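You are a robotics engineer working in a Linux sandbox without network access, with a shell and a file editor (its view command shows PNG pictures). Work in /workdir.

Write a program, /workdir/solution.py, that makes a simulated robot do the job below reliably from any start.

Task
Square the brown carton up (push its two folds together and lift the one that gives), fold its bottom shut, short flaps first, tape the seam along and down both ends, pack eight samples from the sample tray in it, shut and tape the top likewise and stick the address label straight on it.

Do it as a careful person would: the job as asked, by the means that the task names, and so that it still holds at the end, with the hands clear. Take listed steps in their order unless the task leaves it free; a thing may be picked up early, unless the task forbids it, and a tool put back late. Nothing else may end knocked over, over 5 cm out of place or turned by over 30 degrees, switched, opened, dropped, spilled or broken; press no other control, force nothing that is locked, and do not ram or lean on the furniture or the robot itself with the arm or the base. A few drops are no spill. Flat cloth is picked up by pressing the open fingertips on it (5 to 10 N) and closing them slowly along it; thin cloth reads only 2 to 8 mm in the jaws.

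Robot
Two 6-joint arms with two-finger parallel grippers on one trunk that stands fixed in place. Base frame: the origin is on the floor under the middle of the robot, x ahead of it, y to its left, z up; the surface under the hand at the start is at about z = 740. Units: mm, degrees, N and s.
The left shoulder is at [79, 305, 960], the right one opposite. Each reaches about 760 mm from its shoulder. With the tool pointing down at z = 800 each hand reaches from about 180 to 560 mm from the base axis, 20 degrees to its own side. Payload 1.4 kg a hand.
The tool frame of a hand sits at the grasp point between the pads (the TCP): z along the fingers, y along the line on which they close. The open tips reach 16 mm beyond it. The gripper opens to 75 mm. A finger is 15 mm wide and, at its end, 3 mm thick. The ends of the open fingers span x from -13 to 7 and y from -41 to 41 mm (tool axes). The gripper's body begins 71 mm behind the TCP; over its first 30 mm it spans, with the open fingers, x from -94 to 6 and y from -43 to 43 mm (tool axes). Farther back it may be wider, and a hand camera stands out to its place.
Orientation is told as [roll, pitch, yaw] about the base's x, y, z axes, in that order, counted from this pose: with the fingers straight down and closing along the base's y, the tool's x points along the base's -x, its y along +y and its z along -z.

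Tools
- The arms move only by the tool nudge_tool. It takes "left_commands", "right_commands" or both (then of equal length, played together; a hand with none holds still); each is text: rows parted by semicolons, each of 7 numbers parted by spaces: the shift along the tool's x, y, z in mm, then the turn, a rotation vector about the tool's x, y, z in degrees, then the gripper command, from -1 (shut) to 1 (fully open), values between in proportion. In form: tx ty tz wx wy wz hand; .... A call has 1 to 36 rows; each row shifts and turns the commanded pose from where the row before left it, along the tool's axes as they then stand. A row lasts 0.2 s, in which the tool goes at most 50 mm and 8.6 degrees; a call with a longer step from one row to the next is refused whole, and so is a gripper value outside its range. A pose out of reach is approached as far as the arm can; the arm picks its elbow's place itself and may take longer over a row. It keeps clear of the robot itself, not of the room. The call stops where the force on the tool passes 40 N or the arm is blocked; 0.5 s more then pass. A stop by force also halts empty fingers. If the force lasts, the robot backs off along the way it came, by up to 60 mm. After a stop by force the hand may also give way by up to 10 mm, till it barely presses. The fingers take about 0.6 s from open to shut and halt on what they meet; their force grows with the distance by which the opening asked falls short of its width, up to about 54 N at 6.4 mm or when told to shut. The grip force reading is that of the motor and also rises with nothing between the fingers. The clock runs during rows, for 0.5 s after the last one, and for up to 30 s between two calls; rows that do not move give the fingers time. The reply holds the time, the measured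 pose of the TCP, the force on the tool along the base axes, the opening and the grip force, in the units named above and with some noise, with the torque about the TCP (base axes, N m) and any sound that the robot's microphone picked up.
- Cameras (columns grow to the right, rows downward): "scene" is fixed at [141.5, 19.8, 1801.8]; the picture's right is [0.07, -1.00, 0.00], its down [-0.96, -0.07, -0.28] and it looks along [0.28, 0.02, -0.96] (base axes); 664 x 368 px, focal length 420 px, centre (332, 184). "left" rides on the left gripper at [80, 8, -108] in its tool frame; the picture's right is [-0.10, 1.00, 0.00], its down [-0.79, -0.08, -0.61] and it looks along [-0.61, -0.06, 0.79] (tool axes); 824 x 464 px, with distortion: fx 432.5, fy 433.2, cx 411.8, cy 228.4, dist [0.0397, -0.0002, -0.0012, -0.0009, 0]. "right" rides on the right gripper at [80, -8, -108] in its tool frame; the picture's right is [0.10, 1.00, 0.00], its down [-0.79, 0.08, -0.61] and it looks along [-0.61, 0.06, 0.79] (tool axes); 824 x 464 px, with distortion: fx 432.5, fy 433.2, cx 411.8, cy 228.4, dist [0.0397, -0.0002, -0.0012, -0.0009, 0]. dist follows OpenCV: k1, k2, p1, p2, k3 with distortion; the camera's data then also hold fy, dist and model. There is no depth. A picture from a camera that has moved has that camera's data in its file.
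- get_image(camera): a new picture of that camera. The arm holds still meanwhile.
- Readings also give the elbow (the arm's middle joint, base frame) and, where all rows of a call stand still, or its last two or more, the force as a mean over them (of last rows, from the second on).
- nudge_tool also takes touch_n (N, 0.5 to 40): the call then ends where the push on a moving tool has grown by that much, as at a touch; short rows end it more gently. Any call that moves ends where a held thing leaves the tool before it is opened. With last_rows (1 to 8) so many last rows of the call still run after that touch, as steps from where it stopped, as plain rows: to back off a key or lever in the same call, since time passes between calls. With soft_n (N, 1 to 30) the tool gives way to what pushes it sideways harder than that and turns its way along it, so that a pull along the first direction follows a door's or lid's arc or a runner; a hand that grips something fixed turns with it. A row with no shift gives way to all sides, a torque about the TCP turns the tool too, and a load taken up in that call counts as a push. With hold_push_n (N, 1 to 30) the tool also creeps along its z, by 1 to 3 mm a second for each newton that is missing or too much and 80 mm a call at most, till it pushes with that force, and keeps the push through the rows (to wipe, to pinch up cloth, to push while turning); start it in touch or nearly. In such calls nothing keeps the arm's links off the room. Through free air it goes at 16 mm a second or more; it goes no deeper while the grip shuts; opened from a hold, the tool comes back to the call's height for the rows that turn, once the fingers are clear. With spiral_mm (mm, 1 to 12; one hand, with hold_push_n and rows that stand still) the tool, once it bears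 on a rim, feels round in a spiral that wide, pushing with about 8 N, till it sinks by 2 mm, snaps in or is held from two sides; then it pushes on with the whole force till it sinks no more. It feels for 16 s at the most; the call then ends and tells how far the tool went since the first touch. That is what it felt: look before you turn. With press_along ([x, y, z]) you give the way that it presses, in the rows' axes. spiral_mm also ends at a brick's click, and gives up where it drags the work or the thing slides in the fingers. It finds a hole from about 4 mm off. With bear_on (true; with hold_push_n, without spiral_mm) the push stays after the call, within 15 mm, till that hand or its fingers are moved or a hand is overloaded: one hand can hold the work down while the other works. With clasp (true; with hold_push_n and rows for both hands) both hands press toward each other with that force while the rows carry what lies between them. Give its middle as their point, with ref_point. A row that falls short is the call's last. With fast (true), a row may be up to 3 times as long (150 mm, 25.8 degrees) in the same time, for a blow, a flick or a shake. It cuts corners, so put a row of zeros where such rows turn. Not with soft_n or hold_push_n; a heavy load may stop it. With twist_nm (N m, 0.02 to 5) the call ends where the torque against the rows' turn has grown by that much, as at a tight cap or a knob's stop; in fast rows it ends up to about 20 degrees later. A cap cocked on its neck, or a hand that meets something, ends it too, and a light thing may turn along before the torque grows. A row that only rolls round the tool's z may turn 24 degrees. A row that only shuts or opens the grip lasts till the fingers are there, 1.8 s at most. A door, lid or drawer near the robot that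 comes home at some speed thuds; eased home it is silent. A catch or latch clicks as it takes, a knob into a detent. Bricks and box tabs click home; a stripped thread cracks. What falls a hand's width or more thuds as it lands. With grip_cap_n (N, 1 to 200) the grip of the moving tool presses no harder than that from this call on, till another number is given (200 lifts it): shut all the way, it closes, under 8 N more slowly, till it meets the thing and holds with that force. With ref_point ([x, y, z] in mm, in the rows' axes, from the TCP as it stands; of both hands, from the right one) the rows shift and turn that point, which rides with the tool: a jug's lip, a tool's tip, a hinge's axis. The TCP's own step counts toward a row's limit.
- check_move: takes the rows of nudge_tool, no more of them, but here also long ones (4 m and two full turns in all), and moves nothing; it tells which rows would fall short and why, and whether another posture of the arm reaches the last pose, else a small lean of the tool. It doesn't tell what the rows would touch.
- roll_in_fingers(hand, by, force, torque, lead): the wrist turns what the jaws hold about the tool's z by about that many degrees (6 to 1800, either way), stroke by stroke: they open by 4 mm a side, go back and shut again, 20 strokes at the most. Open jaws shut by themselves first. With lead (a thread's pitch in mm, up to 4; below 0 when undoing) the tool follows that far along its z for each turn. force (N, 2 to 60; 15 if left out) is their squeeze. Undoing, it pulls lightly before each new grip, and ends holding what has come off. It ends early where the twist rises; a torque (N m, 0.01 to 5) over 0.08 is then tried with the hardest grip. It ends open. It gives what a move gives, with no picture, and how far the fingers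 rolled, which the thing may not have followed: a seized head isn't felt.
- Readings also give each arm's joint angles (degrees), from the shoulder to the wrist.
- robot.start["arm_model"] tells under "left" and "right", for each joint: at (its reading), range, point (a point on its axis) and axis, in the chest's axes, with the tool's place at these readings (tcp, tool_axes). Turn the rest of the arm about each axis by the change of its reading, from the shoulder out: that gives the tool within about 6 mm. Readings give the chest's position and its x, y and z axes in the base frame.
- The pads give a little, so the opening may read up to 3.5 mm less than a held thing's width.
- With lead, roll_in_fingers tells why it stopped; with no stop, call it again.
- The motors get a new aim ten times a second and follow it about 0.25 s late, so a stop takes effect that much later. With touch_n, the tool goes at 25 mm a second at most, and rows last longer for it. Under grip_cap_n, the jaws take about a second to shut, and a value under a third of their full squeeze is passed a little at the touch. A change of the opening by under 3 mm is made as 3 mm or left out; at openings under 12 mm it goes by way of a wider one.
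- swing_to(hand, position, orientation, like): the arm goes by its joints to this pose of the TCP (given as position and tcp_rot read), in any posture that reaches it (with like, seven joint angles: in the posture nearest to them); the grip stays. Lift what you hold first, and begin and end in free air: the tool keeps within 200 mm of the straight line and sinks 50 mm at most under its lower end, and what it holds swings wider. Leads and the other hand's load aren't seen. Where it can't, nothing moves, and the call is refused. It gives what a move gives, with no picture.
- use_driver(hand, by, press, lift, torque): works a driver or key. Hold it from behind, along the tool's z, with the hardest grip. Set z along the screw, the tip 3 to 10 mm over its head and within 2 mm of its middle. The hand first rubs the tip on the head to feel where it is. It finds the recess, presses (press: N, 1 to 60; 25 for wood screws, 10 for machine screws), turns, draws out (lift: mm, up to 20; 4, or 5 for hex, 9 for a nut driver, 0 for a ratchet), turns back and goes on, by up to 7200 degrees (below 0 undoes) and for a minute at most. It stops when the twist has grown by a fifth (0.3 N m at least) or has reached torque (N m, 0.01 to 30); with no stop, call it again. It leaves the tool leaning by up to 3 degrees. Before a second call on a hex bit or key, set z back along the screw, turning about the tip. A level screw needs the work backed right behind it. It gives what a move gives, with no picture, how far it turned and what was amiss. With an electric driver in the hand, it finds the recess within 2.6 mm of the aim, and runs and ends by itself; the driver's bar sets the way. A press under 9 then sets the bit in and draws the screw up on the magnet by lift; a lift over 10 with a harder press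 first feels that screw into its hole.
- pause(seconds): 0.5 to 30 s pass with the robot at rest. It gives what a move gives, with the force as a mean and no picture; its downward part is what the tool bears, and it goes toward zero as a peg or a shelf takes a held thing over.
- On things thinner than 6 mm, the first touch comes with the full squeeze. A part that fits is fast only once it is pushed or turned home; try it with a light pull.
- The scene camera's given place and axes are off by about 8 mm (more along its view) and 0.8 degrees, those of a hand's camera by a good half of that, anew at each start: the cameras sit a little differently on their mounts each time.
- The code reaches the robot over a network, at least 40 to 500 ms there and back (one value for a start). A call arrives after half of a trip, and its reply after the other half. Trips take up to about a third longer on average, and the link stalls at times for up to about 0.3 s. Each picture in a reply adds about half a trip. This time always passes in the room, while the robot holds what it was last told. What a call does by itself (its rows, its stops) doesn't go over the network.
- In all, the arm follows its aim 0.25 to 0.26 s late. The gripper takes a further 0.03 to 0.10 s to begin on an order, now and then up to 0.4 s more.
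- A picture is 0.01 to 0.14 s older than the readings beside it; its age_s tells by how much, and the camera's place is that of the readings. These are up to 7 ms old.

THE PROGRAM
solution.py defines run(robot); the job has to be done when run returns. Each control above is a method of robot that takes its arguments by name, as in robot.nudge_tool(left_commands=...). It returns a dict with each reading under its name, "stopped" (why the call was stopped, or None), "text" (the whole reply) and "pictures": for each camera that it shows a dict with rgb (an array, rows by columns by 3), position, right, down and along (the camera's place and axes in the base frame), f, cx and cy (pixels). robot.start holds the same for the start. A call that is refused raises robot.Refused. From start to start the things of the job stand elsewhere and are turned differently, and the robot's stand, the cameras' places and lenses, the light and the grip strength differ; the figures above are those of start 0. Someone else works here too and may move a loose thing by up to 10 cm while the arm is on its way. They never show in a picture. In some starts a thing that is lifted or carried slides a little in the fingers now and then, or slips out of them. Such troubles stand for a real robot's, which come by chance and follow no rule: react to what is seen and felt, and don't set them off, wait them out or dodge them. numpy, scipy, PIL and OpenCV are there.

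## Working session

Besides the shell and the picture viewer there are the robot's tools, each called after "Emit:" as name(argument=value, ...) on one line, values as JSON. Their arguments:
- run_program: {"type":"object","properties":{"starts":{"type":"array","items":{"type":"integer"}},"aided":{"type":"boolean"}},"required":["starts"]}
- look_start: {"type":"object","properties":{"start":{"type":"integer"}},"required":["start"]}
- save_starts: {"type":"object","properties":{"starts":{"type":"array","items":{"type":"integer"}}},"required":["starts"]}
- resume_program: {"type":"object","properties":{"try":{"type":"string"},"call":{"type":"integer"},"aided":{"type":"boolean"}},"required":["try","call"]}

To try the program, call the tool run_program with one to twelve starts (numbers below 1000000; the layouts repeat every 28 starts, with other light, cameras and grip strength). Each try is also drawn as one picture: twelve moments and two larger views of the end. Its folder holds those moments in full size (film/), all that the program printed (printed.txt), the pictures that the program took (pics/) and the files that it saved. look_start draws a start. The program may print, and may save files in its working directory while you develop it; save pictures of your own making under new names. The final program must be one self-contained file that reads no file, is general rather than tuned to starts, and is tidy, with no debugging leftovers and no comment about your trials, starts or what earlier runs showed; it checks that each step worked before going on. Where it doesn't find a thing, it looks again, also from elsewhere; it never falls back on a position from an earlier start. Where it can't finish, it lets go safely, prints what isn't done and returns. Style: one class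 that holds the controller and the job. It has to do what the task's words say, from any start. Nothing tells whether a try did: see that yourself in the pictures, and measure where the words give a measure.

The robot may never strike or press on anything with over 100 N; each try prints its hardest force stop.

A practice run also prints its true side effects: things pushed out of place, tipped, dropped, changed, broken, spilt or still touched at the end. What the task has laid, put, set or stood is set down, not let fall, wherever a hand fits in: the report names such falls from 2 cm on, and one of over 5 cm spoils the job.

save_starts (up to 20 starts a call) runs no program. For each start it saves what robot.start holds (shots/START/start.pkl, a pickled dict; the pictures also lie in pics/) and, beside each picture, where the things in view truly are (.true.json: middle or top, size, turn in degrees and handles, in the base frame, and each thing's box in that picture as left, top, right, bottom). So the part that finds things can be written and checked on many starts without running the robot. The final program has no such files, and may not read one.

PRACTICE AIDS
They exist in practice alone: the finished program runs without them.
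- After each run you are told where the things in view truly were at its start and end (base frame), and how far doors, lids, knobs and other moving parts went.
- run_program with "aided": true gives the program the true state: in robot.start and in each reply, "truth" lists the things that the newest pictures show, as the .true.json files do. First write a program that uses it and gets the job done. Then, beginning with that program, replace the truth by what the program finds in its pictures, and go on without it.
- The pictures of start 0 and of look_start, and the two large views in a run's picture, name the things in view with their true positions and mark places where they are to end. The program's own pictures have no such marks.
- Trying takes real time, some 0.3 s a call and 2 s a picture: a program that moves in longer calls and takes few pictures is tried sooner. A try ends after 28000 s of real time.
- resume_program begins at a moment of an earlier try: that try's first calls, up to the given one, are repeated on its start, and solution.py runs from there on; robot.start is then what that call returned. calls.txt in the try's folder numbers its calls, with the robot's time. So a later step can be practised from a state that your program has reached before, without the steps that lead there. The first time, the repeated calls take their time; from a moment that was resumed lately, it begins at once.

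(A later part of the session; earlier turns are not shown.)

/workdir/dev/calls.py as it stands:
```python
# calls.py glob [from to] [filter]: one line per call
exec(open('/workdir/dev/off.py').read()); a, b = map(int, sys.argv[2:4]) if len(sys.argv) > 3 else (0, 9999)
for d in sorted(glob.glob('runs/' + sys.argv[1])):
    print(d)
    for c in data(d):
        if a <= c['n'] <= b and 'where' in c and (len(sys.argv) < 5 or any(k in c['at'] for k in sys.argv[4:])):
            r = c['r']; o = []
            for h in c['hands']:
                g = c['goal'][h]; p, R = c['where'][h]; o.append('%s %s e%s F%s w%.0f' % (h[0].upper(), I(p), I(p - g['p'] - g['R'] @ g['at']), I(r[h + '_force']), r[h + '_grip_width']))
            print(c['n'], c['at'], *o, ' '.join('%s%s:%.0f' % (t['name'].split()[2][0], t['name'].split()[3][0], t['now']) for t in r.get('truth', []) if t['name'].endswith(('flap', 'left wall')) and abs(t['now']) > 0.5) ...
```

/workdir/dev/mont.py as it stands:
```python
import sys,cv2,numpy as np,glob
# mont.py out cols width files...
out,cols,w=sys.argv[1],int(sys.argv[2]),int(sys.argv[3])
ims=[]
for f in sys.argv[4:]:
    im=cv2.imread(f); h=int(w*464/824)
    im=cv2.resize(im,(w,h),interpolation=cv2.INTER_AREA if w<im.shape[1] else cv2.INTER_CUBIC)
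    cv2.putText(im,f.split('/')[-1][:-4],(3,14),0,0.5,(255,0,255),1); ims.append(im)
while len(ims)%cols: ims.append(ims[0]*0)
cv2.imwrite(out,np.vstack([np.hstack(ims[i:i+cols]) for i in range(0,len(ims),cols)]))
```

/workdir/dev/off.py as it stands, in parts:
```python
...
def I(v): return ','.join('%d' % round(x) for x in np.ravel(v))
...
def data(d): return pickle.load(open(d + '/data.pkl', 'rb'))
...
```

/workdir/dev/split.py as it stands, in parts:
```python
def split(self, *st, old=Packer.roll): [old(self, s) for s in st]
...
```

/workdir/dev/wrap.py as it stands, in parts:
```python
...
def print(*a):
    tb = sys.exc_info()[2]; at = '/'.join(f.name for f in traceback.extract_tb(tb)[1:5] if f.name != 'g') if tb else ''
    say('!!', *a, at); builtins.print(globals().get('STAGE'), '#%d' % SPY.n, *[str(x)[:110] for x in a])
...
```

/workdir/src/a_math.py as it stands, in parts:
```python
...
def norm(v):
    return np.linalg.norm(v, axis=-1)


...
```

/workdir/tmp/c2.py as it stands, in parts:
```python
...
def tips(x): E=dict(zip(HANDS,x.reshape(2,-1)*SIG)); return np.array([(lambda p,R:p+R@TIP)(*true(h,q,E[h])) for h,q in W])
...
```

```bash
cd /workdir && python3 dev/calls.py '083_start38' 183 194; python3 dev/calls.py '083_start47' 180 190; python3 dev/calls.py '083_start47' 205 232; cat runs/083_start47/log.txt | sed -n 1,45p
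```

```text
runs/083_start38
183 let_go:635 R 362,-337,775 e-1,0,3 F0,0,0 w52 bt:2 
184 let_go:636 R 338,-337,858 e-2,-1,-1 F0,1,-1 w52 bt:2 
185 view_carton:811 L 289,109,1032 e0,0,0 F0,0,1 w75 R 268,-183,1033 e1,-2,0 F0,0,-1 w75 rb:90 fb:90 bb:90 
189 check_tape:1100 L 495,40,989 e2,-2,2 F-1,1,0 w75 lb:90 fb:90 bb:90 rb:90 
191 tip_over:937 L 382,82,870 e2,-1,0 F0,0,2 w50 R 447,-164,869 e-1,-2,-1 F0,1,1 w50 fb:90 bb:90 bt:2 
192 tip_over:938 L 393,54,871 e3,19,0 F-2,6,2 w50 R 453,-139,886 e21,-22,14 F2,-5,2 w50 fb:90 bb:90 ft:-1 bt:1 stopped in row 8 (left hand): the force on the tool passed its limit at 44 N (th
193 back_off:667 L 396,53,872 e0,-1,0 F-1,5,4 w58 R 454,-139,883 e0,0,0 F1,-4,1 w58 fb:90 bb:90 ft:-1 bt:1 
194 park:629 L 351,295,977 e7,-3,-2 F0,1,-1 w58 bb:90 bt:1 lb:90 rb:90 
runs/083_start47
180 let_go:635 R 454,-234,772 e0,2,0 F-1,0,1 w52 bb:90 
181 let_go:636 R 429,-236,855 e-1,0,-4 F1,0,-1 w52 bb:90 
182 view_carton:811 L 281,133,1033 e0,1,1 F0,0,1 w74 R 273,-161,1031 e1,0,-1 F1,1,0 w75 rb:90 fb:90 bb:90 lb:90 
186 check_tape:1100 L 489,78,988 e2,0,0 F2,-1,2 w74 lb:90 lw:90 fb:90 bb:90 rb:90 
188 tip_over:937 L 367,111,872 e2,0,2 F0,0,2 w50 R 453,-126,868 e-1,1,-2 F0,0,1 w50 fb:90 bb:90 ft:2 
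189 tip_over:938 L 382,82,874 e2,17,2 F-2,6,3 w50 R 459,-104,881 e25,-21,10 F3,-6,2 w50 fb:90 bb:90 stopped in row 8 (left hand): the force on the tool passed its limit at 42 N (th
190 back_off:667 L 384,82,874 e0,0,1 F-2,5,4 w58 R 460,-103,881 e0,0,1 F2,-6,3 w58 fb:90 bb:90 
runs/083_start47
205 look_around:764 L 473,403,956 e0,0,2 F-5,-1,-2 w75 R 508,-280,956 e20,2,-1 F-5,1,-3 w75 bb:90 
208 look_around:764 L 536,424,938 e0,0,2 F-6,-1,-2 w75 R 555,-287,940 e0,-1,1 F-5,0,-1 w75 bb:90 
211 tip_over:937 L 361,117,871 e0,0,1 F0,1,2 w50 R 467,-115,870 e1,-1,0 F0,0,1 w50 bb:90 lw:90 lt:1 
212 tip_over:938 L 377,77,873 e-1,5,2 F-17,33,11 w49 R 461,-85,881 e18,-13,10 F15,-33,2 w50 bb:90 bt:1 lw:90 lt:1 
213 tip_over:945 L 387,83,883 e-9,9,-19 F-9,25,0 w50 R 458,-80,906 e10,-5,5 F8,-25,-3 w50 bb:90 bt:1 lw:90 lt:1 
214 tip_over:945 L 400,85,891 e-13,10,-15 F-9,27,-2 w50 R 457,-81,910 e4,-4,4 F3,-27,-1 w50 bb:90 bt:1 lw:90 lt:1 
215 tip_over:945 L 422,85,891 e-9,9,-7 F-7,26,-1 w50 R 462,-82,902 e4,-3,4 F4,-26,0 w50 bb:90 bt:1 lw:90 lt:1 
216 tip_over:945 L 444,81,878 e-4,4,3 F-4,21,0 w50 R 466,-84,877 e5,-5,2 F-1,-21,-2 w50 bb:90 bt:1 lw:90 lt:1 
217 tip_over:945 L 467,80,845 e2,1,5 F-5,20,0 w50 R 471,-80,843 e6,-2,3 F0,-21,0 w50 bb:90 bt:1 lw:90 lt:1 
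218 tip_over:948 L 467,80,834 e2,2,7 F0,19,0 w50 R 471,-79,834 e6,-1,6 F1,-19,1 w50 bb:90 bt:1 lw:90 lt:1 
219 tip_over:949 L 466,122,830 e1,-2,2 F2,0,0 w50 R 465,-122,828 e0,1,0 F0,1,0 w50 bt:1 bb:90 lw:90 lt:1 
220 view_carton:811 L 332,137,1026 e-2,0,-1 F2,-1,1 w75 R 332,-136,1028 e-1,0,0 F2,0,2 w75 bt:1 bb:90 lt:1 lw:90 
224 tip_over:937 L 433,126,854 e0,1,2 F0,0,-1 w50 R 437,-128,856 e0,0,4 F0,0,1 w50 ft:-1 bt:1 bb:90 fb:90 
225 tip_over:938 L 431,78,856 e1,1,3 F-2,10,2 w50 R 433,-80,855 e1,0,2 F-1,-11,2 w50 ft:8 bt:8 bb:90 fb:90 
226 tip_over:945 L 428,80,884 e0,3,-3 F1,9,-2 w50 R 429,-81,883 e0,-1,-3 F0,-9,0 w50 bt:9 ft:9 bb:90 fb:90 
227 tip_over:945 L 425,80,896 e0,2,0 F-1,9,-1 w50 R 426,-81,895 e-1,-2,-1 F-2,-9,-1 w50 ft:8 bt:8 bb:90 fb:90 
228 tip_over:945 L 423,80,892 e0,2,0 F-3,9,-2 w50 R 424,-80,892 e-1,-1,0 F-1,-9,-2 w50 bt:8 ft:8 bb:90 fb:90 
229 tip_over:945 L 421,80,876 e0,2,0 F-3,8,0 w50 R 421,-80,875 e-1,-1,-1 F-3,-9,-1 w50 ft:8 bt:8 bb:90 fb:90 
230 tip_over:945 L 418,79,847 e-1,1,0 F-3,8,-1 w50 R 418,-80,847 e-1,-1,0 F-2,-9,0 w50 ft:8 bt:7 bb:90 fb:90 
231 tip_over:948 L 416,79,842 e-3,1,7 F-2,12,6 w50 R 416,-79,841 e-3,0,6 F0,-10,5 w50 ft:6 bt:6 fb:90 bb:90 
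232 tip_over:949 L 418,122,837 e-1,-2,2 F0,-1,0 w50 R 418,-121,835 e-1,2,0 F1,0,-1 w50 ft:1 bt:1 bb:90 fb:90 
== 0 survey #0 t0
gun 508.1,-218.9,0.4 label 517.3,-365.6,0.1 corr -147,308
== 1 square_up #60 t86
#64 carton 481,74,746 hd -90.1 cor 2.0 0,0,0,0 ok 0.99/3 | T ('500,149,742', -90.0) lb:0 bb:0 fb:0 lw:2
#70 carton 460,78,746 hd -89.5 cor 2.0 0,0,0,0 ok 0.93/3 | T ('477,154,742', -89.0) lb:0 bb:0 fb:0 lw:2
#88 carton 460,78,818 hd -91.1 cor 88.0 0,0,0,0 ok 0.90/3 | T ('478,82,742', -91.0) bb:0 rb:-0 lb:0 lw:88
== 2 tip_over #88 t177
#101 carton 396,0,872 hd 90.5 cor 88.9 2,1,-2,2 ok 0.95/3 | T ('336,2,871', -89.0) lb:1 rb:1 fb:0 lw:89
== 3 fold_short_flaps #101 t204
#109 carton 397,-1,872 hd 91.0 cor 89.0 1,85,0,85 ok 0.86/3 | T ('338,1,871', -89.0) fb:0 lb:85 rb:85 lw:89 bb:0
== 4 fold_right_flap #109 t246
#129 carton 487,-3,872 hd 59.5 cor 87.5 42,85,0,85 ok 0.88/3 | T ('441,40,871', -120.0) fb:-1 rb:88 lb:85 bb:41
== 5 fold_left_flap #129 t318
#141 carton 488,-1,872 hd 60.7 cor 89.2 41,85,44,85 ok 0.91/3 | T ('440,38,871', -120.0) fb:42 rb:86 lb:86 bb:40
== 6 tape #141 t364
#151 carton 385,-19,872 hd 20.3 cor 90.2 42,85,44,85 ok 0.84/3 | T ('376,54,871', -160.0) fb:42 rb:86 bb:41 lb:86
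#154 take fit 508,-219,0 -2.7,-0.2,0.3 0.94
#163 roll 125,-8,68,-6,-1 rips 3 lag -3,6,3 F 9,-1,-4  T om 67 roller 126,2,-9 c 374,53,-160 90
#164 roll 72,12,60,-1,10 rips 4 lag 1,3,-1 F 3,-1,8  T om 58 roller 79,1,11 c 376,54,-160 90
#167 roll -95,12,48,-1,10 rips 9 lag -2,3,-1 F 1,0,6  T om 47 roller -85,-3,11 c 371,53,-160 90
#170 roll -125,-50,38,7,1 rips 3 lag -2,-1,-4 F -5,0,-2  T om 39 roller -125,0,-54 c 375,55,-159 90
#171 roll -125,-50,44,6,1 rips 3 lag -2,-1,-5 F -7,1,-6  T om 45 roller -126,-1,-55 c 375,55,-159 90
#172 roll -125,-50,48,6,1 rips 3 lag -2,-1,-4 F -8,0,-5 snap T om 48 roller -126,-2,-54 c 375,55,-159 90
#185 carton 384,-18,872 hd 20.5 cor 89.5 89,90,91,90 ok 0.87/3 | T ('375,55,871', -159.0) rb:90 fb:90 bb:90
   tape 55 52 52/41 46/38 41/43 46/49 52/51/15/51 53/20/49 | 61 61 60 | 29 27 31
== 7 tip_over #187 t489
!! Mishap: stopped in row 8 (left hand): the force on the tool passed its limit at 42 N (the readings are from after the stop); the commanded pose is now the measured one tip_over/both/move/play
#198 carton 388,-10,872 hd 24.3 cor 89.1 88,90,93,90 ok 0.90/3 | T ('375,61,871', -155.0) rb:90 fb:90 bb:90 lb:90
#223 carton 468,-1,853 hd 0.8 cor 90.4 88,90,93,90 ok 0.92/3 | T ('485,77,854', 91.0) rt:0 ft:-1 bt:1 fb:90
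== 8 tip_over #223 t557
#236 carton 418,0,798 hd -0.6 cor 90.0 4,3,5,2 ok 0.88/3 | T ('436,77,797', 0.0) ft:1 bt:1 lt:1 lw:90 rt:0 lb:90
== 9 face_left_arm #236 t584
#246 carton 377,-2,798 hd -42.7 cor 90.0 3,0,0,3 ok 0.90/3 | T ('447,57,797', -43.0) lt:1 bt:1 lw:90 ft:1 rt:0
== 10 pack #246 t604
#248 take fit 624,443,0 -1.9,-1.5,-0.1 1.00
#260 carton 374,-7,798 hd -43.0 cor 90.0 4,1,-2,3 ok 0.84/3 | T ('444,53,797', -43.0) lt:1 bt:1 ft:1 lw:90 rt:0
   jars 76,-31,770
== 11 pack #260 t637
#262 take fit 624,359,0 -2.9,-1.4,0.1 0.97
#274 carton 373,-6,798 hd -42.7 cor 90.0 5,0,-1,3 ok 0.86/3 | T ('444,53,797', -43.0) lt:1 bt:1 ft:1 lw:90 rt:0
   jars 76,-31,770 78,29,770
== 12 pack #274 t667
#276 take fit 468,358,0 -0.4,-0.8,0.3 1.00
#288 carton 373,-6,798 hd -42.9 cor 90.0 4,0,-1,3 ok 0.87/3 | T ('444,53,797', -43.0) lt:1 bt:1 lw:90 ft:1 rt:0 bb:90
   jars 78,-33,770 78,29,770
```

View /workdir/runs/083_start38/film.png

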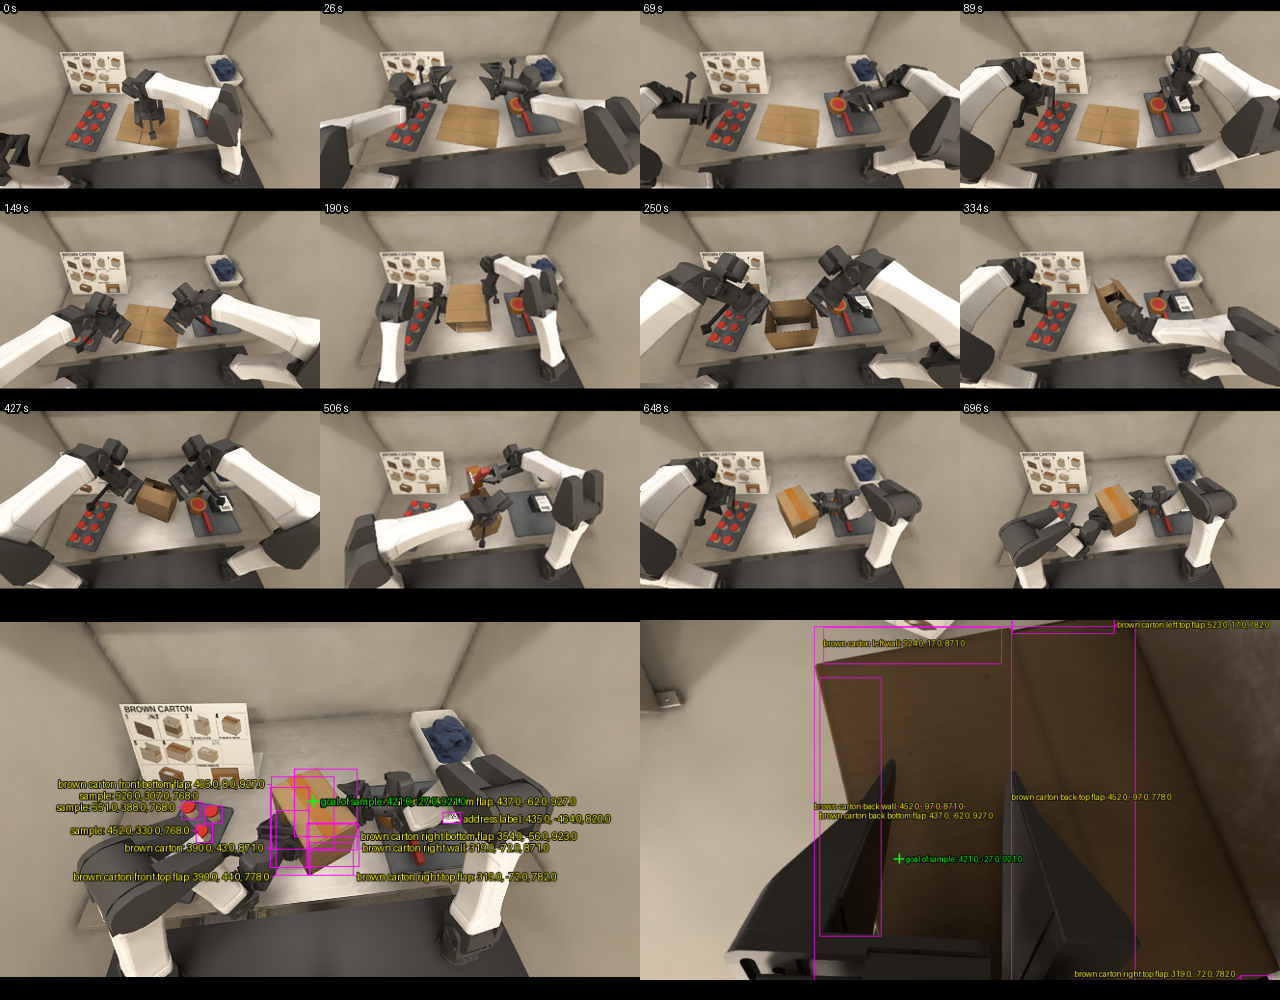

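```bash
cd /workdir && cat dev/off.py && cat > dev/q.py <<'E'
# q.py glob a b : sent vs measured joints
exec(open('/workdir/dev/off.py').read()); a, b = map(int, sys.argv[2:4])
for d in sorted(glob.glob('runs/' + sys.argv[1])):
    for c in data(d):
        if a <= c['n'] <= b and 'where' in c:
            print(c['n'], c['at'], *['%s sent %s is %s' % (h[0], I(c['sent'][h]), I(np.delete(c['r'][h + '_joint angles'], 2))) for h in c['hands']])
E
python3 dev/q.py 083_start47 188 232; python3 dev/q.py '077_start22' 180 215 | grep tip_over; python3 dev/calls.py '077_start22' 180 215 tip_over
```

```text
# offline helpers: load sources, replay pictures of a run
import glob, json, pickle, time, os, sys
os.chdir('/workdir'); exec(''.join(open(f).read() for f in sorted(glob.glob('src/*.py'))))
np.set_printoptions(precision=1, suppress=True, linewidth=190)
def I(v): return ','.join('%d' % round(x) for x in np.ravel(v))
def F1(v): return ','.join('%.1f' % x for x in np.ravel(v))
def folder(g): return sorted(glob.glob('runs/' + g))[-1]
def data(d): return pickle.load(open(d + '/data.pkl', 'rb'))
def shot(fn):
    j = json.load(open(fn[:-4] + '.json')); j['rgb'] = cv2.imread(fn)[..., ::-1]; j['position'] = np.array(j['position']); return j
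class Replay:
    def __init__(s, d): s.d = d; s.start = pickle.load(open('shots/%d/start.pkl' % (int(d.split('start')[1]) % 28), 'rb'))
    def get_image(s, camera): return {'pictures': {camera: shot(s.fn)}}
def pics(d): return [f for f in sorted(glob.glob(d + '/pics/*.png')) if '/000_' not in f]
def views(job, files):
    out = []
    for fn in files:
        job.robot.fn = fn; v = job.look(fn.split('_')[-1][:-4]); v.fn = fn; out.append(v)
    return out
def sheet(ims, cols=3, w=500):
    ims = [cv2.resize(np.ascontiguousarray(i), (w, w * 464 // 824), interpolation=cv2.INTER_AREA) for i in ims]
    while len(ims) % cols: ims.append(ims[0] * 0)
    cv2.imwrite('tmp/a.png', np.vstack([np.hstack(ims[i:i + cols]) for i in range(0, len(ims), cols)])[..., ::-1])
LAY = pickle.load(open('dev/layouts.pkl', 'rb'))
def draw(v, bodies, colour, reach=4):
    im = np.ascontiguousarray(v.rgb).copy(); r = outline(v, bodies, colour, reach)
    if r:
        for b in bodies: cv2.polylines(im, [cv2.convexHull(np.int32(project(v, b) * 8))], True, (0, 80, 255), 1, cv2.LINE_AA, 3)
        for p in r.found: cv2.circle(im, np.int32(p * 8), 16, (0, 255, 0), -1, cv2.LINE_AA, 3)
    return im
def state(d, k): return pickle.loads(pickle.load(open(d + '/states.pkl', 'rb'))[k])[1]
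def gauge(st, start):
    "true -> gauge, 2D rigid, from the survey"
    l = LAY[start % 28]; J = np.array([x['centre'] if isinstance(x, dict) else x for x in l['samples']], float)[:, :2]; L = vec(*l['address label']['centre'][:2])
    A = np.array([J[norm(J - s).argmin()] for s in st['samples']] + [L] * 4); B = np.array(list(st['samples']) + [st['label'][:2]] * 4)
    H = (A - A.mean(0)).T @ (B - B.mean(0)); R = rz(bearing((H[0, 0] + H[1, 1], H[0, 1] - H[1, 0])))
    return lambda p: R @ (vec(*p) - [*A.mean(0), 0]) + [*B.mean(0), 0]
188 tip_over:937 l sent 48,7,162,-54,113,-61 is 48,6,162,-53,113,-61 r sent 5,23,145,-50,30,-99 is 6,23,145,-51,30,-98
189 tip_over:938 l sent 50,22,159,-80,104,-65 is 48,22,160,-78,111,-65 r sent 15,24,148,-60,31,-90 is 12,23,148,-64,42,-93
190 back_off:667 l sent 48,22,160,-78,111,-65 is 48,22,161,-79,111,-65 r sent 13,23,148,-64,42,-93 is 12,23,148,-64,42,-93
191 park:629 l sent 0,5,95,70,90,0 is 0,6,95,70,90,-1
192 anchor:551 l sent 0,5,95,70,90,0 is 0,5,95,70,90,0
193 park:629 r sent 0,5,95,70,90,0 is 0,7,94,71,88,-2
194 anchor:551 r sent 0,5,95,70,90,0 is 0,5,95,70,90,0
195 view_carton:811 l sent 34,-9,98,66,82,-16 is 34,-9,98,66,82,-16 r sent 31,-16,102,65,83,-12 is 31,-16,102,65,83,-11
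199 look_around:764 l sent -6,21,84,87,94,-11 is -6,21,84,87,93,-11 r sent 10,22,81,87,94,-7 is 10,22,82,84,93,-8
202 look_around:764 l sent -9,34,62,87,92,-14 is -9,34,62,87,92,-14 r sent 7,35,60,87,92,-11 is 7,35,60,82,93,-10
205 look_around:764 l sent -12,46,42,85,89,-17 is -12,46,42,85,90,-16 r sent 4,45,42,83,90,-13 is 4,45,42,79,90,-13
208 look_around:764 l sent -14,48,42,70,86,-18 is -14,48,41,70,86,-18 r sent 2,48,42,69,86,-15 is 2,47,43,68,86,-15
211 tip_over:937 l sent 51,8,162,-54,119,-58 is 51,8,162,-55,119,-58 r sent 6,25,139,-43,27,-102 is 6,25,139,-43,28,-102
212 tip_over:938 l sent 51,22,159,-79,108,-63 is 50,22,160,-77,114,-64 r sent 15,25,143,-54,28,-93 is 13,25,143,-58,36,-96
213 tip_over:945 l sent 39,0,150,-40,87,-54 is 39,1,151,-34,91,-58 r sent 16,13,130,-14,34,-90 is 15,13,130,-16,40,-96
214 tip_over:945 l sent 29,2,135,-15,67,-51 is 28,1,136,-7,70,-55 r sent 17,16,114,12,38,-84 is 16,15,114,12,42,-89
215 tip_over:945 l sent 21,13,116,8,50,-53 is 20,13,116,14,54,-55 r sent 17,25,97,33,39,-77 is 15,25,97,34,43,-82
216 tip_over:945 l sent 16,32,91,36,39,-60 is 15,32,91,39,42,-62 r sent 16,39,79,50,37,-71 is 14,39,79,51,42,-75
217 tip_over:945 l sent 14,61,51,73,33,-70 is 13,60,52,74,36,-71 r sent 15,57,58,66,33,-66 is 13,56,58,67,37,-69
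218 tip_over:948 l sent 14,61,52,71,33,-70 is 13,61,53,73,36,-72 r sent 15,57,60,64,33,-66 is 13,58,59,66,36,-69
219 tip_over:949 l sent 8,61,53,79,39,-78 is 8,61,53,79,39,-78 r sent 9,57,60,72,40,-74 is 9,57,61,71,39,-74
220 view_carton:811 l sent 28,0,91,64,82,-15 is 28,0,91,64,82,-15 r sent 29,-2,92,61,83,-10 is 29,-2,92,62,83,-10
224 tip_over:937 l sent 17,29,158,-81,59,-81 is 17,29,158,-81,59,-81 r sent 17,29,159,-85,58,-79 is 17,28,160,-85,58,-78
225 tip_over:938 l sent 27,30,154,-81,62,-78 is 26,30,154,-81,67,-78 r sent 27,30,156,-85,61,-75 is 26,30,156,-85,67,-75
226 tip_over:945 l sent 24,9,145,-38,57,-71 is 24,9,145,-36,62,-71 r sent 25,7,146,-40,56,-68 is 24,7,146,-38,62,-68
227 tip_over:945 l sent 22,8,129,-7,50,-67 is 21,8,130,-5,56,-67 r sent 22,6,131,-10,50,-64 is 22,6,131,-8,56,-64
228 tip_over:945 l sent 19,16,112,17,44,-65 is 19,16,113,19,49,-65 r sent 20,14,114,14,44,-62 is 19,14,114,16,49,-62
229 tip_over:945 l sent 17,30,94,39,38,-65 is 16,29,95,41,43,-65 r sent 18,27,98,35,38,-62 is 17,27,98,36,44,-61
230 tip_over:945 l sent 15,47,74,62,33,-68 is 15,47,76,62,38,-67 r sent 16,44,79,55,33,-64 is 16,44,80,57,38,-63
231 tip_over:948 l sent 15,48,76,59,33,-68 is 15,48,76,62,37,-67 r sent 16,45,80,53,33,-64 is 15,45,80,56,38,-63
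232 tip_over:949 l sent 9,48,76,68,39,-77 is 9,48,77,67,38,-76 r sent 10,45,81,62,39,-73 is 10,45,82,61,39,-72
189 tip_over:825 l sent 54,17,162,-69,116,-64 is 54,17,162,-69,116,-64 r sent -1,18,150,-44,25,-106 is -1,17,150,-43,25,-106
202 tip_over:825 l sent 21,30,158,-82,64,-82 is 22,30,159,-82,64,-81 r sent 12,18,162,-70,49,-85 is 12,17,162,-68,50,-85
runs/077_start22
189 tip_over:825 L 356,75,871 e1,-2,1 F0,-1,1 w50 R 435,-165,870 e-1,-1,0 F0,1,2 w50 fb:90 bb:90 bt:2 ft:-1 
202 tip_over:825 L 420,109,854 e-1,1,2 F0,0,1 w50 R 423,-147,855 e2,-2,3 F-1,0,1 w50 ft:-1 bt:1 bb:90 fb:90 
```

```bash
cd /workdir && python3 dev/calls.py '077_start22' 189 196; ls bak; grep -h "inward(hand, [0-9]" bak/*/f_square.py bak/*.py 2>/dev/null | sort | uniq -c; for s in 28 31 35 41 44; do python3 dev/calls.py "083_start$s" 85 110 tip_over | cut -c1-150 | head -4; done
```

```text
runs/077_start22
189 tip_over:825 L 356,75,871 e1,-2,1 F0,-1,1 w50 R 435,-165,870 e-1,-1,0 F0,1,2 w50 fb:90 bb:90 bt:2 ft:-1 
190 both:577 L 366,33,871 e-1,4,0 F-9,23,5 w49 R 427,-126,880 e10,-7,8 F9,-23,1 w50 fb:90 bb:90 ft:-1 bt:1 
191 both:577 L 378,40,896 e-7,4,-13 F-6,18,-2 w50 R 429,-115,914 e4,0,6 F6,-18,-2 w50 bb:90 fb:90 ft:-1 bt:1 
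192 both:577 L 391,46,911 e-12,2,-10 F-6,16,-1 w50 R 438,-112,927 e5,-1,6 F1,-16,-1 w50 bb:90 fb:90 ft:-1 bt:1 
193 both:577 L 410,50,917 e-9,1,-1 F-6,16,-1 w50 R 445,-107,922 e5,-1,4 F1,-16,-1 w50 bb:90 fb:90 ft:-1 bt:1 
194 both:577 L 434,55,903 e-4,-1,4 F-5,15,-1 w50 R 451,-103,901 e4,-2,3 F-2,-15,0 w50 bb:90 fb:90 ft:-1 bt:1 
195 both:577 L 453,59,869 e-2,-2,5 F-4,13,-1 w50 R 458,-98,866 e3,-2,1 F-4,-13,-1 w50 bb:90 fb:90 ft:-1 bt:1 rb:90 
196 both:577 L 451,60,862 e-4,-1,9 F2,12,6 w50 R 455,-96,862 e0,0,9 F0,-12,5 w50 bb:90 fb:90 ft:-1 bt:1 rb:90 
src083
src_080
src_082
      3             return pose(middle(t, above) + M @ (grip + SIDE[hand] * (half + gap) * Y), M @ ry(-66) @ inward(hand, 47),
runs/083_start28
89 tip_over:937 L 495,213,832 e-2,-1,1 F1,0,1 w50 R 476,-112,828 e-4,-2,-3 F-1,0,1 w50 lw:90 lb:1 lt:1 
90 tip_over:938 L 491,166,832 e-1,1,-1 F-1,10,-1 w50 R 479,-60,834 e1,1,2 F-3,-11,3 w50 lw:90 lb:8 rb:9 lt:1 
91 tip_over:945 L 474,155,877 e-1,0,-2 F0,10,-2 w50 R 465,-73,877 e0,-1,-2 F0,-9,0 w50 lw:90 lb:8 rb:10 
runs/083_start31
89 tip_over:937 L 451,246,828 e1,0,0 F-2,0,2 w50 R 427,-78,827 e-1,-2,-1 F-1,0,1 w50 lw:73 lt:1 
90 tip_over:938 L 445,199,831 e1,1,2 F-1,9,2 w50 R 428,-27,832 e0,1,3 F0,-9,0 w50 lw:90 rb:8 lb:8 lt:1 
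91 tip_over:945 L 436,182,875 e-1,0,0 F2,10,-3 w50 R 424,-46,873 e-1,-1,-2 F-2,-8,-2 w50 lw:90 rb:9 lb:7 lt:1 
runs/083_start35
96 tip_over:937 L 455,205,831 e-2,0,0 F-1,0,2 w50 R 440,-121,833 e0,-2,2 F0,1,2 w50 lw:90 lt:1 
97 tip_over:938 L 451,157,833 e0,0,1 F0,11,1 w50 R 441,-71,834 e1,-1,1 F0,-10,-3 w50 lw:90 lb:8 rb:10 lt:1 
98 tip_over:945 L 444,148,879 e1,0,0 F0,10,-2 w50 R 435,-82,874 e1,-3,-5 F-1,-10,-2 w50 lw:90 lb:9 rb:11 lt:1 
runs/083_start41
89 tip_over:937 L 466,194,829 e-1,0,-2 F0,0,1 w50 R 458,-132,829 e0,-2,-2 F0,0,3 w50 lw:89 lt:1 
90 tip_over:938 L 461,145,832 e-1,-1,0 F0,12,0 w50 R 457,-82,834 e0,0,2 F0,-10,-2 w50 lw:90 lb:8 rb:8 lt:1 
91 tip_over:945 L 451,139,876 e0,0,-3 F-1,9,-2 w50 R 447,-90,875 e0,-2,-3 F0,-8,-2 w50 lw:90 lb:8 rb:9 
runs/083_start44
89 tip_over:937 L 464,276,831 e-1,1,0 F0,0,0 w50 R 461,-50,830 e-1,0,0 F-1,0,3 w50 lw:90 lt:1 
90 tip_over:938 L 462,227,832 e0,1,0 F0,11,2 w50 R 460,-1,835 e0,0,2 F-2,-11,1 w50 lw:90 lb:9 rb:8 lt:1 
91 tip_over:945 L 451,205,877 e0,0,-2 F0,9,-1 w50 R 450,-24,876 e0,-1,-2 F2,-8,-2 w50 lw:90 lb:8 rb:9 
```

```bash
cd /workdir && python3 dev/calls.py '083_start44' 88 110 | cut -c1-190; sed -n 1,12p runs/083_start44/log.txt | cut -c1-200; echo; sed -n 3,14p runs/083_start33/log.txt | cut -c1-220;  python3 dev/calls.py '083_start33' 78 104 | cut -c1-190
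```

```text
runs/083_start44
89 tip_over:937 L 464,276,831 e-1,1,0 F0,0,0 w50 R 461,-50,830 e-1,0,0 F-1,0,3 w50 lw:90 lt:1 
90 tip_over:938 L 462,227,832 e0,1,0 F0,11,2 w50 R 460,-1,835 e0,0,2 F-2,-11,1 w50 lw:90 lb:9 rb:8 lt:1 
91 tip_over:945 L 451,205,877 e0,0,-2 F0,9,-1 w50 R 450,-24,876 e0,-1,-2 F2,-8,-2 w50 lw:90 lb:8 rb:9 
92 tip_over:945 L 441,184,902 e0,1,-1 F-1,10,-2 w50 R 439,-45,898 e-1,-2,-4 F1,-9,-1 w50 lw:90 lb:8 rb:9 
93 tip_over:945 L 432,163,911 e1,1,1 F-3,9,-1 w50 R 429,-66,909 e-1,-1,-1 F-3,-10,-1 w50 lw:90 lb:8 rb:8 
94 tip_over:945 L 423,143,903 e3,2,0 F-2,9,-1 w50 R 419,-86,903 e-1,1,0 F-3,-8,-2 w50 lw:89 rb:8 lb:8 
95 tip_over:945 L 412,120,879 e2,2,-2 F-2,9,-1 w50 R 409,-108,881 e-1,0,0 F-4,-8,0 w50 lw:89 rb:8 lb:8 
96 tip_over:948 L 411,120,871 e1,1,1 F1,9,1 w50 R 408,-108,873 e-2,0,3 F-2,-9,2 w50 lw:89 rb:8 lb:8 
97 tip_over:949 L 409,163,870 e-1,-1,0 F-2,0,0 w50 R 409,-152,872 e-1,1,2 F-3,1,1 w50 lt:1 lw:89 
98 view_carton:811 L 283,149,1044 e-2,0,-1 F1,0,0 w75 R 284,-140,1044 e-2,1,-1 F2,0,0 w75 lb:1 rb:1 lw:88 
102 view_carton:811 L 349,168,1060 e1,1,-1 F-1,0,-2 w75 R 346,-160,1058 e-2,-1,-1 F-1,-1,-2 w75 rb:1 lb:1 
106 view_carton:811 L 236,113,1027 e-2,1,-1 F2,-1,1 w75 R 236,-105,1026 e-2,0,-2 F0,0,1 w75 lb:1 rb:1 lw:88 
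110 back_off:667 L 236,113,1026 e-2,2,-1 F0,-1,0 w75 R 236,-105,1026 e-2,-1,-2 F0,0,1 w75 lb:1 rb:1 lw:88 
== 0 survey #0 t0
gun 516.4,-211.9,1.1 label 527.5,-358.1,0.6 corr -140,355
== 1 square_up #60 t88
#64 carton 514,131,746 hd -77.8 cor 2.0 0,0,0,0 ok 0.92/3 | T ('512,199,742', -78.0) lb:0 bb:0 fb:0 lw:2
#70 carton 458,91,746 hd -88.5 cor 2.0 0,0,0,0 ok 0.97/3 | T ('470,159,742', -89.0) lb:0 bb:0 fb:0 lw:2
#88 carton 461,113,818 hd -90.4 cor 89.4 0,0,0,0 ok 0.94/3 | T ('473,108,742', -91.0) bb:0 lb:0 rb:-0 lw:90
== 2 tip_over #88 t180
!! Mishap: the carton does not show as it should tip_over
!! Mishap: the carton does not show as it should look_around
!! Mishap: the carton does not show as it should look_around
!! FAIL #143 RuntimeError('a step failed time and again') [('attempt', 1224)] attempt

== 1 square_up #60 t87
#64 carton 320,95,746 hd -113.7 cor 2.0 0,0,0,0 ok 0.78/3 | T ('349,166,742', -114.0) lb:0 fb:0 bb:0 bt:0
#71 carton 464,80,746 hd -91.1 cor 2.0 0,0,0,0 ok 0.94/81 | T ('465,158,742', -91.0) rb:-0 bb:0 lb:0 fb:0
#89 carton 466,84,818 hd -92.4 cor 88.8 0,0,0,0 ok 0.90/3 | T ('465,89,742', -92.0) bb:0 rb:-0 lb:0 lw:88
== 2 tip_over #89 t194
#100 carton 347,32,872 hd 110.3 cor 77.0 5,6,1,-3 ok 0.69/66 | T ('270,23,871', -70.0) lb:2 rb:1 fb:1 lw:70 bb:0
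== 3 fold_short_flaps #100 t219
!! Mishap: stopped in row 21 (left hand): the force on the tool passed its limit at 51 N (the readings are from after the stop); the commanded pose is now the measured one fold_short_flaps/both/move/play
!! Mishap: the carton does not show as it should look_around
#132 carton 326,70,872 hd 169.7 cor 53.2 6,3,4,5 ok 0.60/765 | T ('271,24,871', -8.0) bb:-0 lb:1 fb:-1 rb:1
!! Mishap: stopped in row 26 (right hand): the force on the tool passed its limit at 42 N (the readings are from after the stop); the commanded pose is now the measured one fold_short_flaps/both/move/play
!! FAIL #146 RuntimeError('a step failed time and again') [('attempt', 1224)] attempt
runs/083_start33
78 squeeze:897 L 457,263,744 e0,-2,0 F-2,13,-1 w0 R 450,-92,792 e0,4,-4 F0,-13,1 w0 lw:19 
79 squeeze:897 L 457,264,743 e0,-1,-2 F-1,11,-1 w0 R 449,-74,828 e-2,4,-3 F0,-11,4 w0 lw:34 
80 squeeze:901 L 455,192,746 e-1,-3,1 F1,4,-1 w0 R 448,1,892 e-4,0,1 F2,-1,6 w0 lw:106 
81 squeeze:903 L 460,455,933 e-1,0,1 F4,1,1 w0  
82 squeeze:904 R 452,85,854 e-2,-1,12 F-3,-8,13 w0  
83 squeeze:905  
84 squeeze:906 R 448,-78,886 e-2,0,-3 F4,1,0 w0  
85 squeeze:907 R 448,-79,924 e-2,-1,-5 F-3,0,-1 w0  
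86 view_carton:811 L 325,197,990 e-3,2,-1 F0,-1,1 w75 R 354,-69,989 e-2,0,-3 F2,2,1 w74  
90 tip_over:937 L 473,246,833 e-3,1,2 F0,0,2 w50 R 458,-80,828 e-5,-1,-3 F0,0,2 w49 lw:88 lt:1 
91 tip_over:938 L 469,197,834 e-1,0,2 F-1,11,4 w50 R 460,-29,833 e-1,1,0 F-1,-10,1 w50 lw:90 rb:9 lb:7 lt:1 
92 tip_over:945 L 457,179,878 e-2,-1,0 F-1,8,-1 w50 R 449,-47,876 e-1,-1,-3 F-3,-8,0 w50 lw:90 rb:9 lb:7 
93 tip_over:945 L 446,163,904 e-1,-1,2 F-2,9,-2 w50 R 440,-64,898 e-1,-1,-4 F0,-7,-1 w49 lw:90 lb:6 rb:9 
94 tip_over:945 L 432,146,912 e-2,-1,1 F-2,8,-1 w50 R 429,-81,910 e-2,-1,0 F-2,-9,-1 w49 lw:88 rb:8 lb:7 
95 tip_over:945 L 420,114,916 e-2,-16,12 F-3,1,0 w50 R 419,-84,912 e-1,13,8 F-2,-2,0 w49 rb:1 lb:2 
96 tip_over:949 L 421,174,904 e-2,-1,0 F-3,0,0 w50 R 419,-143,902 e-1,-1,-2 F-2,0,-1 w49 rb:1 lw:70 lb:2 
97 view_carton:811 L 284,145,1045 e-1,0,1 F0,0,-1 w75 R 284,-143,1046 e0,1,0 F2,0,2 w74 lb:2 rb:1 fb:1 lw:70 
101 fold_short_flaps:966 L 291,180,985 e0,0,-1 F1,0,1 w0 R 398,-116,983 e-3,0,-2 F0,1,0 w0 rb:1 lb:2 lw:70 
102 fold_short_flaps:968 L 310,70,916 e-9,-38,35 F-3,4,9 w0 R 395,-4,924 e19,39,42 F1,-4,8 w0 bb:-2 rb:2 fb:-2 stopped in row 21 (left hand): the force on the tool passed its limit at 51 N (
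103 back_off:667 L 315,80,905 e4,3,-3 F-1,2,3 w8 R 395,-13,911 e0,-2,-4 F2,-1,6 w8 bb:-2 rb:2 fb:-2 
104 park:629 L 353,300,987 e-2,5,5 F0,0,0 w8 rb:1 fb:-1 
```

```bash
cd /workdir && ls runs/083_start44/pics | tail -32 | tr '\n' ' '; ls runs/083_start44/film; ls runs/083_start33/pics | tail -32 | tr '\n' ' '
```

```text
145_scene.json 145_scene.png 148_left.json 148_left.png 149_right.json 149_right.png 150_scene.json 150_scene.png 158_left.json 158_left.png 159_right.json 159_right.png 160_scene.json 160_scene.png 162_left.json 162_left.png 163_right.json 163_right.png 164_scene.json 164_scene.png 166_left.json 166_left.png 167_right.json 167_right.png 168_scene.json 168_scene.png 169_scene.json 169_scene.png 170_left.json 170_left.png 171_right.json 171_right.png 00_0s.png
01_28s.png
02_47s.png
03_65s.png
04_133s.png
05_155s.png
06_190s.png
07_223s.png
08_255s.png
09_298s.png
10_323s.png
11_368s.png
152_right.json 152_right.png 153_scene.json 153_scene.png 155_left.json 155_left.png 156_right.json 156_right.png 157_scene.json 157_scene.png 160_left.json 160_left.png 161_right.json 161_right.png 163_left.json 163_left.png 164_right.json 164_right.png 166_left.json 166_left.png 167_right.json 167_right.png 169_left.json 169_left.png 170_right.json 170_right.png 174_scene.json 174_scene.png 175_left.json 175_left.png 176_right.json 176_right.png 
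```

```bash
cd /workdir && ls runs/083_start44/pics/*png | sed -n 45,70p | xargs -n1 basename | tr '\n' ' '; python3 - <<'E'
exec(open('/workdir/dev/off.py').read())
for s, a, b in ((44, 90, 103), (33, 91, 98), (47, 90, 99)):
    for c in data('runs/083_start%d' % s):
        if a <= c['n'] <= b:
            t = [t for t in c['r'].get('truth', []) if t['name'] == 'brown carton']
            print(s, c['n'], c['at'], c['r'].get('time'), t and (I(t[0]['centre']), t[0].get('yaw'), t[0].get('tilt')), [l for l in c['r']['text'].split('\n') if l.startswith('heard')])
E
python3 dev/mont.py tmp/a.png 3 500 runs/083_start44/film/0[678]*.png
```

```text
076_scene.png 081_left.png 082_right.png 083_scene.png 103_left.png 104_right.png 105_scene.png 118_left.png 119_right.png 120_scene.png 123_left.png 124_right.png 125_scene.png 128_left.png 129_right.png 130_scene.png 138_left.png 139_right.png 140_scene.png 143_left.png 144_right.png 145_scene.png 148_left.png 149_right.png 150_scene.png 158_left.png 44 90 tip_over:938 190.3 ('474,108,742', -91.0, 0) []
44 91 tip_over:945 192.4 ('431,87,786', -91.0, 20) []
44 92 tip_over:945 194.2 ('393,66,823', -91.0, 39) []
44 93 tip_over:945 196.0 ('320,47,867', -91.0, 73) []
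44 94 tip_over:945 197.7 ('306,28,894', -91.0, 89) []
44 95 tip_over:945 199.5 ('299,6,910', -91.0, 107) []
44 96 tip_over:948 200.9 ('299,6,908', -91.0, 106) []
44 97 tip_over:949 203.2 ('191,6,812', -90.0, 57) []
44 98 view_carton:811 207.7 ('190,7,812', -90.0, 58) []
44 99 view_carton:812 None ('190,7,812', -90.0, 58) []
44 100 view_carton:812 None ('190,7,812', -90.0, 58) []
44 101 view_carton:812 None ('190,7,812', -90.0, 58) []
44 102 view_carton:811 223.4 ('190,7,812', -90.0, 58) []
44 103 view_carton:812 None ('190,7,812', -90.0, 58) []
33 91 tip_over:938 204.3 ('465,87,742', -92.0, 0) []
33 92 tip_over:945 206.3 ('420,70,787', -92.0, 21) []
33 93 tip_over:945 208.1 ('381,55,824', -91.0, 39) []
33 94 tip_over:945 209.9 ('311,38,866', -90.0, 72) []
33 95 tip_over:945 211.7 ('269,25,873', -70.0, 90) []
33 96 tip_over:949 214.1 ('270,23,871', -70.0, 90) []
33 97 view_carton:811 218.7 ('270,23,871', -70.0, 90) []
33 98 view_carton:812 None ('270,23,871', -70.0, 90) []
47 90 tip_over:938 186.9 ('479,79,742', -91.0, 0) []
47 91 tip_over:945 188.9 ('437,63,786', -91.0, 20) []
47 92 tip_over:945 190.6 ('399,48,823', -91.0, 38) []
47 93 tip_over:945 192.4 ('348,33,859', -91.0, 64) []
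47 94 tip_over:945 194.2 ('328,18,884', -90.0, 82) []
47 95 tip_over:945 195.9 ('340,2,871', -90.0, 88) []
47 96 tip_over:948 197.3 ('336,2,871', -89.0, 90) []
47 97 tip_over:949 199.9 ('336,2,871', -89.0, 90) []
47 98 view_carton:811 204.1 ('336,2,871', -89.0, 90) []
47 99 view_carton:812 None ('336,2,871', -89.0, 90) []
```

View /workdir/tmp/a.png

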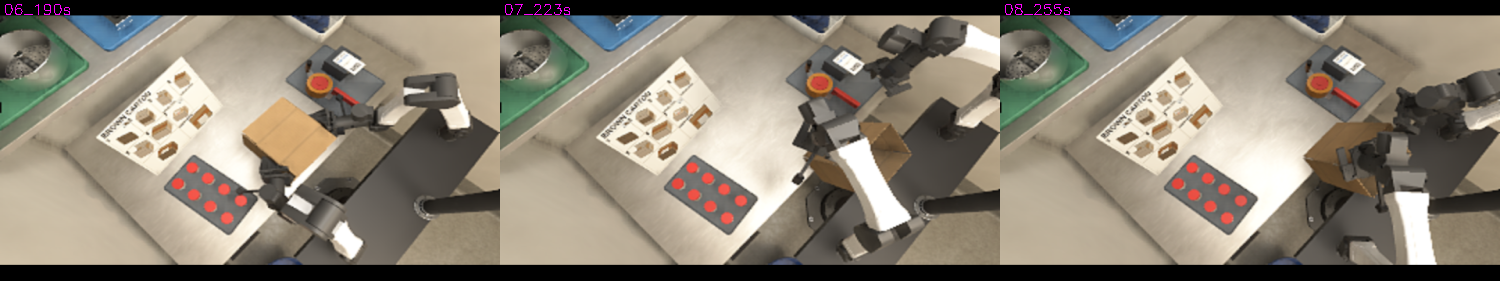

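```bash
cd /workdir && cat > dev/tips.py <<'E'
# tips.py glob : true tilt and middle of the carton against the hands during tip_over
exec(open('/workdir/dev/off.py').read())
for d in sorted(glob.glob('runs/' + sys.argv[1])):
    o = []; last = -9
    for c in data(d):
        if 'tip_over' in c['at'] and 'where' in c:
            t = [t for t in c['r'].get('truth', []) if t['name'] == 'brown carton']
            if c['n'] > last + 1: o.append('\n  #%d' % c['n'])
            last = c['n']; o.append('%s/%.0f' % (t[0].get('tilt') if t else '-', norm(np.array(c['r']['left_force'][:2]))))
    print(d, *o)
E
python3 dev/tips.py '083*'; python3 dev/q.py 083_start44 89 97
```

```text
runs/083_start28 
  #89 0/1 0/10 21/10 40/9 78/9 90/8 107/9 107/10 90/1 
  #188 90/2 90/4 
  #211 -/0 -/5 
  #234 -/1 -/37 -/25 -/26 -/25 -/22 -/20 -/19 -/1 
  #247 90/0 90/9 90/9 90/10 90/9 90/9 90/8 90/10 90/1
runs/083_start31 
  #89 0/2 1/9 20/10 39/10 64/9 87/9 104/10 103/10 90/2 
  #243 90/0 90/37 90/6 
  #267 90/1 90/32 86/27 85/27 87/23 92/23 91/19 92/19 90/0 
  #280 90/1 90/12 90/9 90/9 90/8 90/9 91/8 90/9 90/1
runs/083_start33 
  #90 0/1 0/11 21/9 39/9 72/8 90/3 90/3
runs/083_start35 
  #96 0/1 0/11 20/10 40/9 72/10 87/9 104/9 103/10 90/3 
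  #198 90/0 90/1 90/6 
  #222 90/0 90/6 
  #245 90/1 90/32 85/25 85/27 88/27 90/24 91/19 90/21 89/1 
  #258 89/1 90/10 90/8 90/9 90/8 90/9 90/10 90/11 90/1
runs/083_start36 
  #89 0/1 0/9 20/9 39/9 74/10 88/9 105/10 104/8 90/2 
  #243 90/0 90/6 
  #266 90/1 90/4 
  #289 90/0 90/38 86/28 86/27 86/26 92/23 92/23 92/18 89/5 
  #302 89/0 90/12 90/10 90/10 90/11 90/9 90/8 90/11 90/3
runs/083_start38 
  #89 0/0 0/11 20/9 40/10 74/9 89/9 107/10 106/10 90/0 
  #191 90/0 90/6 
  #214 90/1 90/6 
  #237 90/1 90/6
runs/083_start41 
  #89 0/0 0/12 20/9 40/9 72/9 88/8 106/10 105/9 88/3 
  #247 90/1 90/6 
  #270 90/1 90/6 
  #293 90/1 90/6
runs/083_start44 
  #89 0/0 0/11 20/9 39/11 73/9 89/9 107/9 106/9 57/2
runs/083_start47 
  #89 0/1 0/9 20/10 38/10 64/10 82/9 88/9 90/11 90/2 
  #188 90/0 90/7 
  #211 -/1 -/37 -/26 -/28 -/27 -/22 -/20 -/19 -/2 
  #224 90/0 90/11 90/9 90/9 90/9 90/9 90/9 90/12 90/1
runs/083_start51 
  #89 0/1 0/9 21/8 39/8 64/8 79/8 89/8 90/8 90/2 
  #243 90/1 90/4 
  #266 90/1 90/4 
  #289 90/1 90/1 90/34 86/24 86/27 88/24 93/25 92/19 92/18 90/2 
  #303 90/0 90/11 90/7 90/10 90/9 90/9 90/8 90/12 90/0
89 tip_over:937 l sent -16,32,148,-56,28,-107 is -16,31,148,-55,29,-107 r sent 29,40,143,-76,73,-78 is 30,39,143,-75,73,-77
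90 tip_over:938 l sent -6,34,152,-70,31,-97 is -6,34,152,-70,36,-97 r sent 37,41,137,-74,73,-76 is 36,41,137,-73,79,-76
91 tip_over:945 l sent -1,9,143,-20,36,-94 is -1,9,143,-21,41,-95 r sent 32,19,134,-37,65,-68 is 32,20,135,-36,71,-69
92 tip_over:945 l sent 4,7,126,12,38,-89 is 3,6,127,11,44,-89 r sent 26,13,122,-5,56,-64 is 26,13,123,-4,61,-64
93 tip_over:945 l sent 7,14,109,36,39,-84 is 6,14,109,37,44,-84 r sent 21,17,107,23,47,-64 is 21,17,108,24,52,-64
94 tip_over:945 l sent 10,26,93,54,37,-79 is 9,26,93,55,43,-80 r sent 16,28,91,48,40,-67 is 16,28,91,50,45,-68
95 tip_over:945 l sent 12,41,77,70,34,-76 is 12,41,78,70,40,-77 r sent 12,43,75,73,35,-73 is 12,42,76,73,40,-74
96 tip_over:948 l sent 12,42,79,68,34,-76 is 12,42,79,69,40,-77 r sent 12,44,76,70,35,-73 is 12,43,77,72,40,-74
97 tip_over:949 l sent 5,43,78,76,42,-85 is 5,43,78,76,41,-85 r sent 6,44,76,79,42,-82 is 6,44,76,78,42,-82
```

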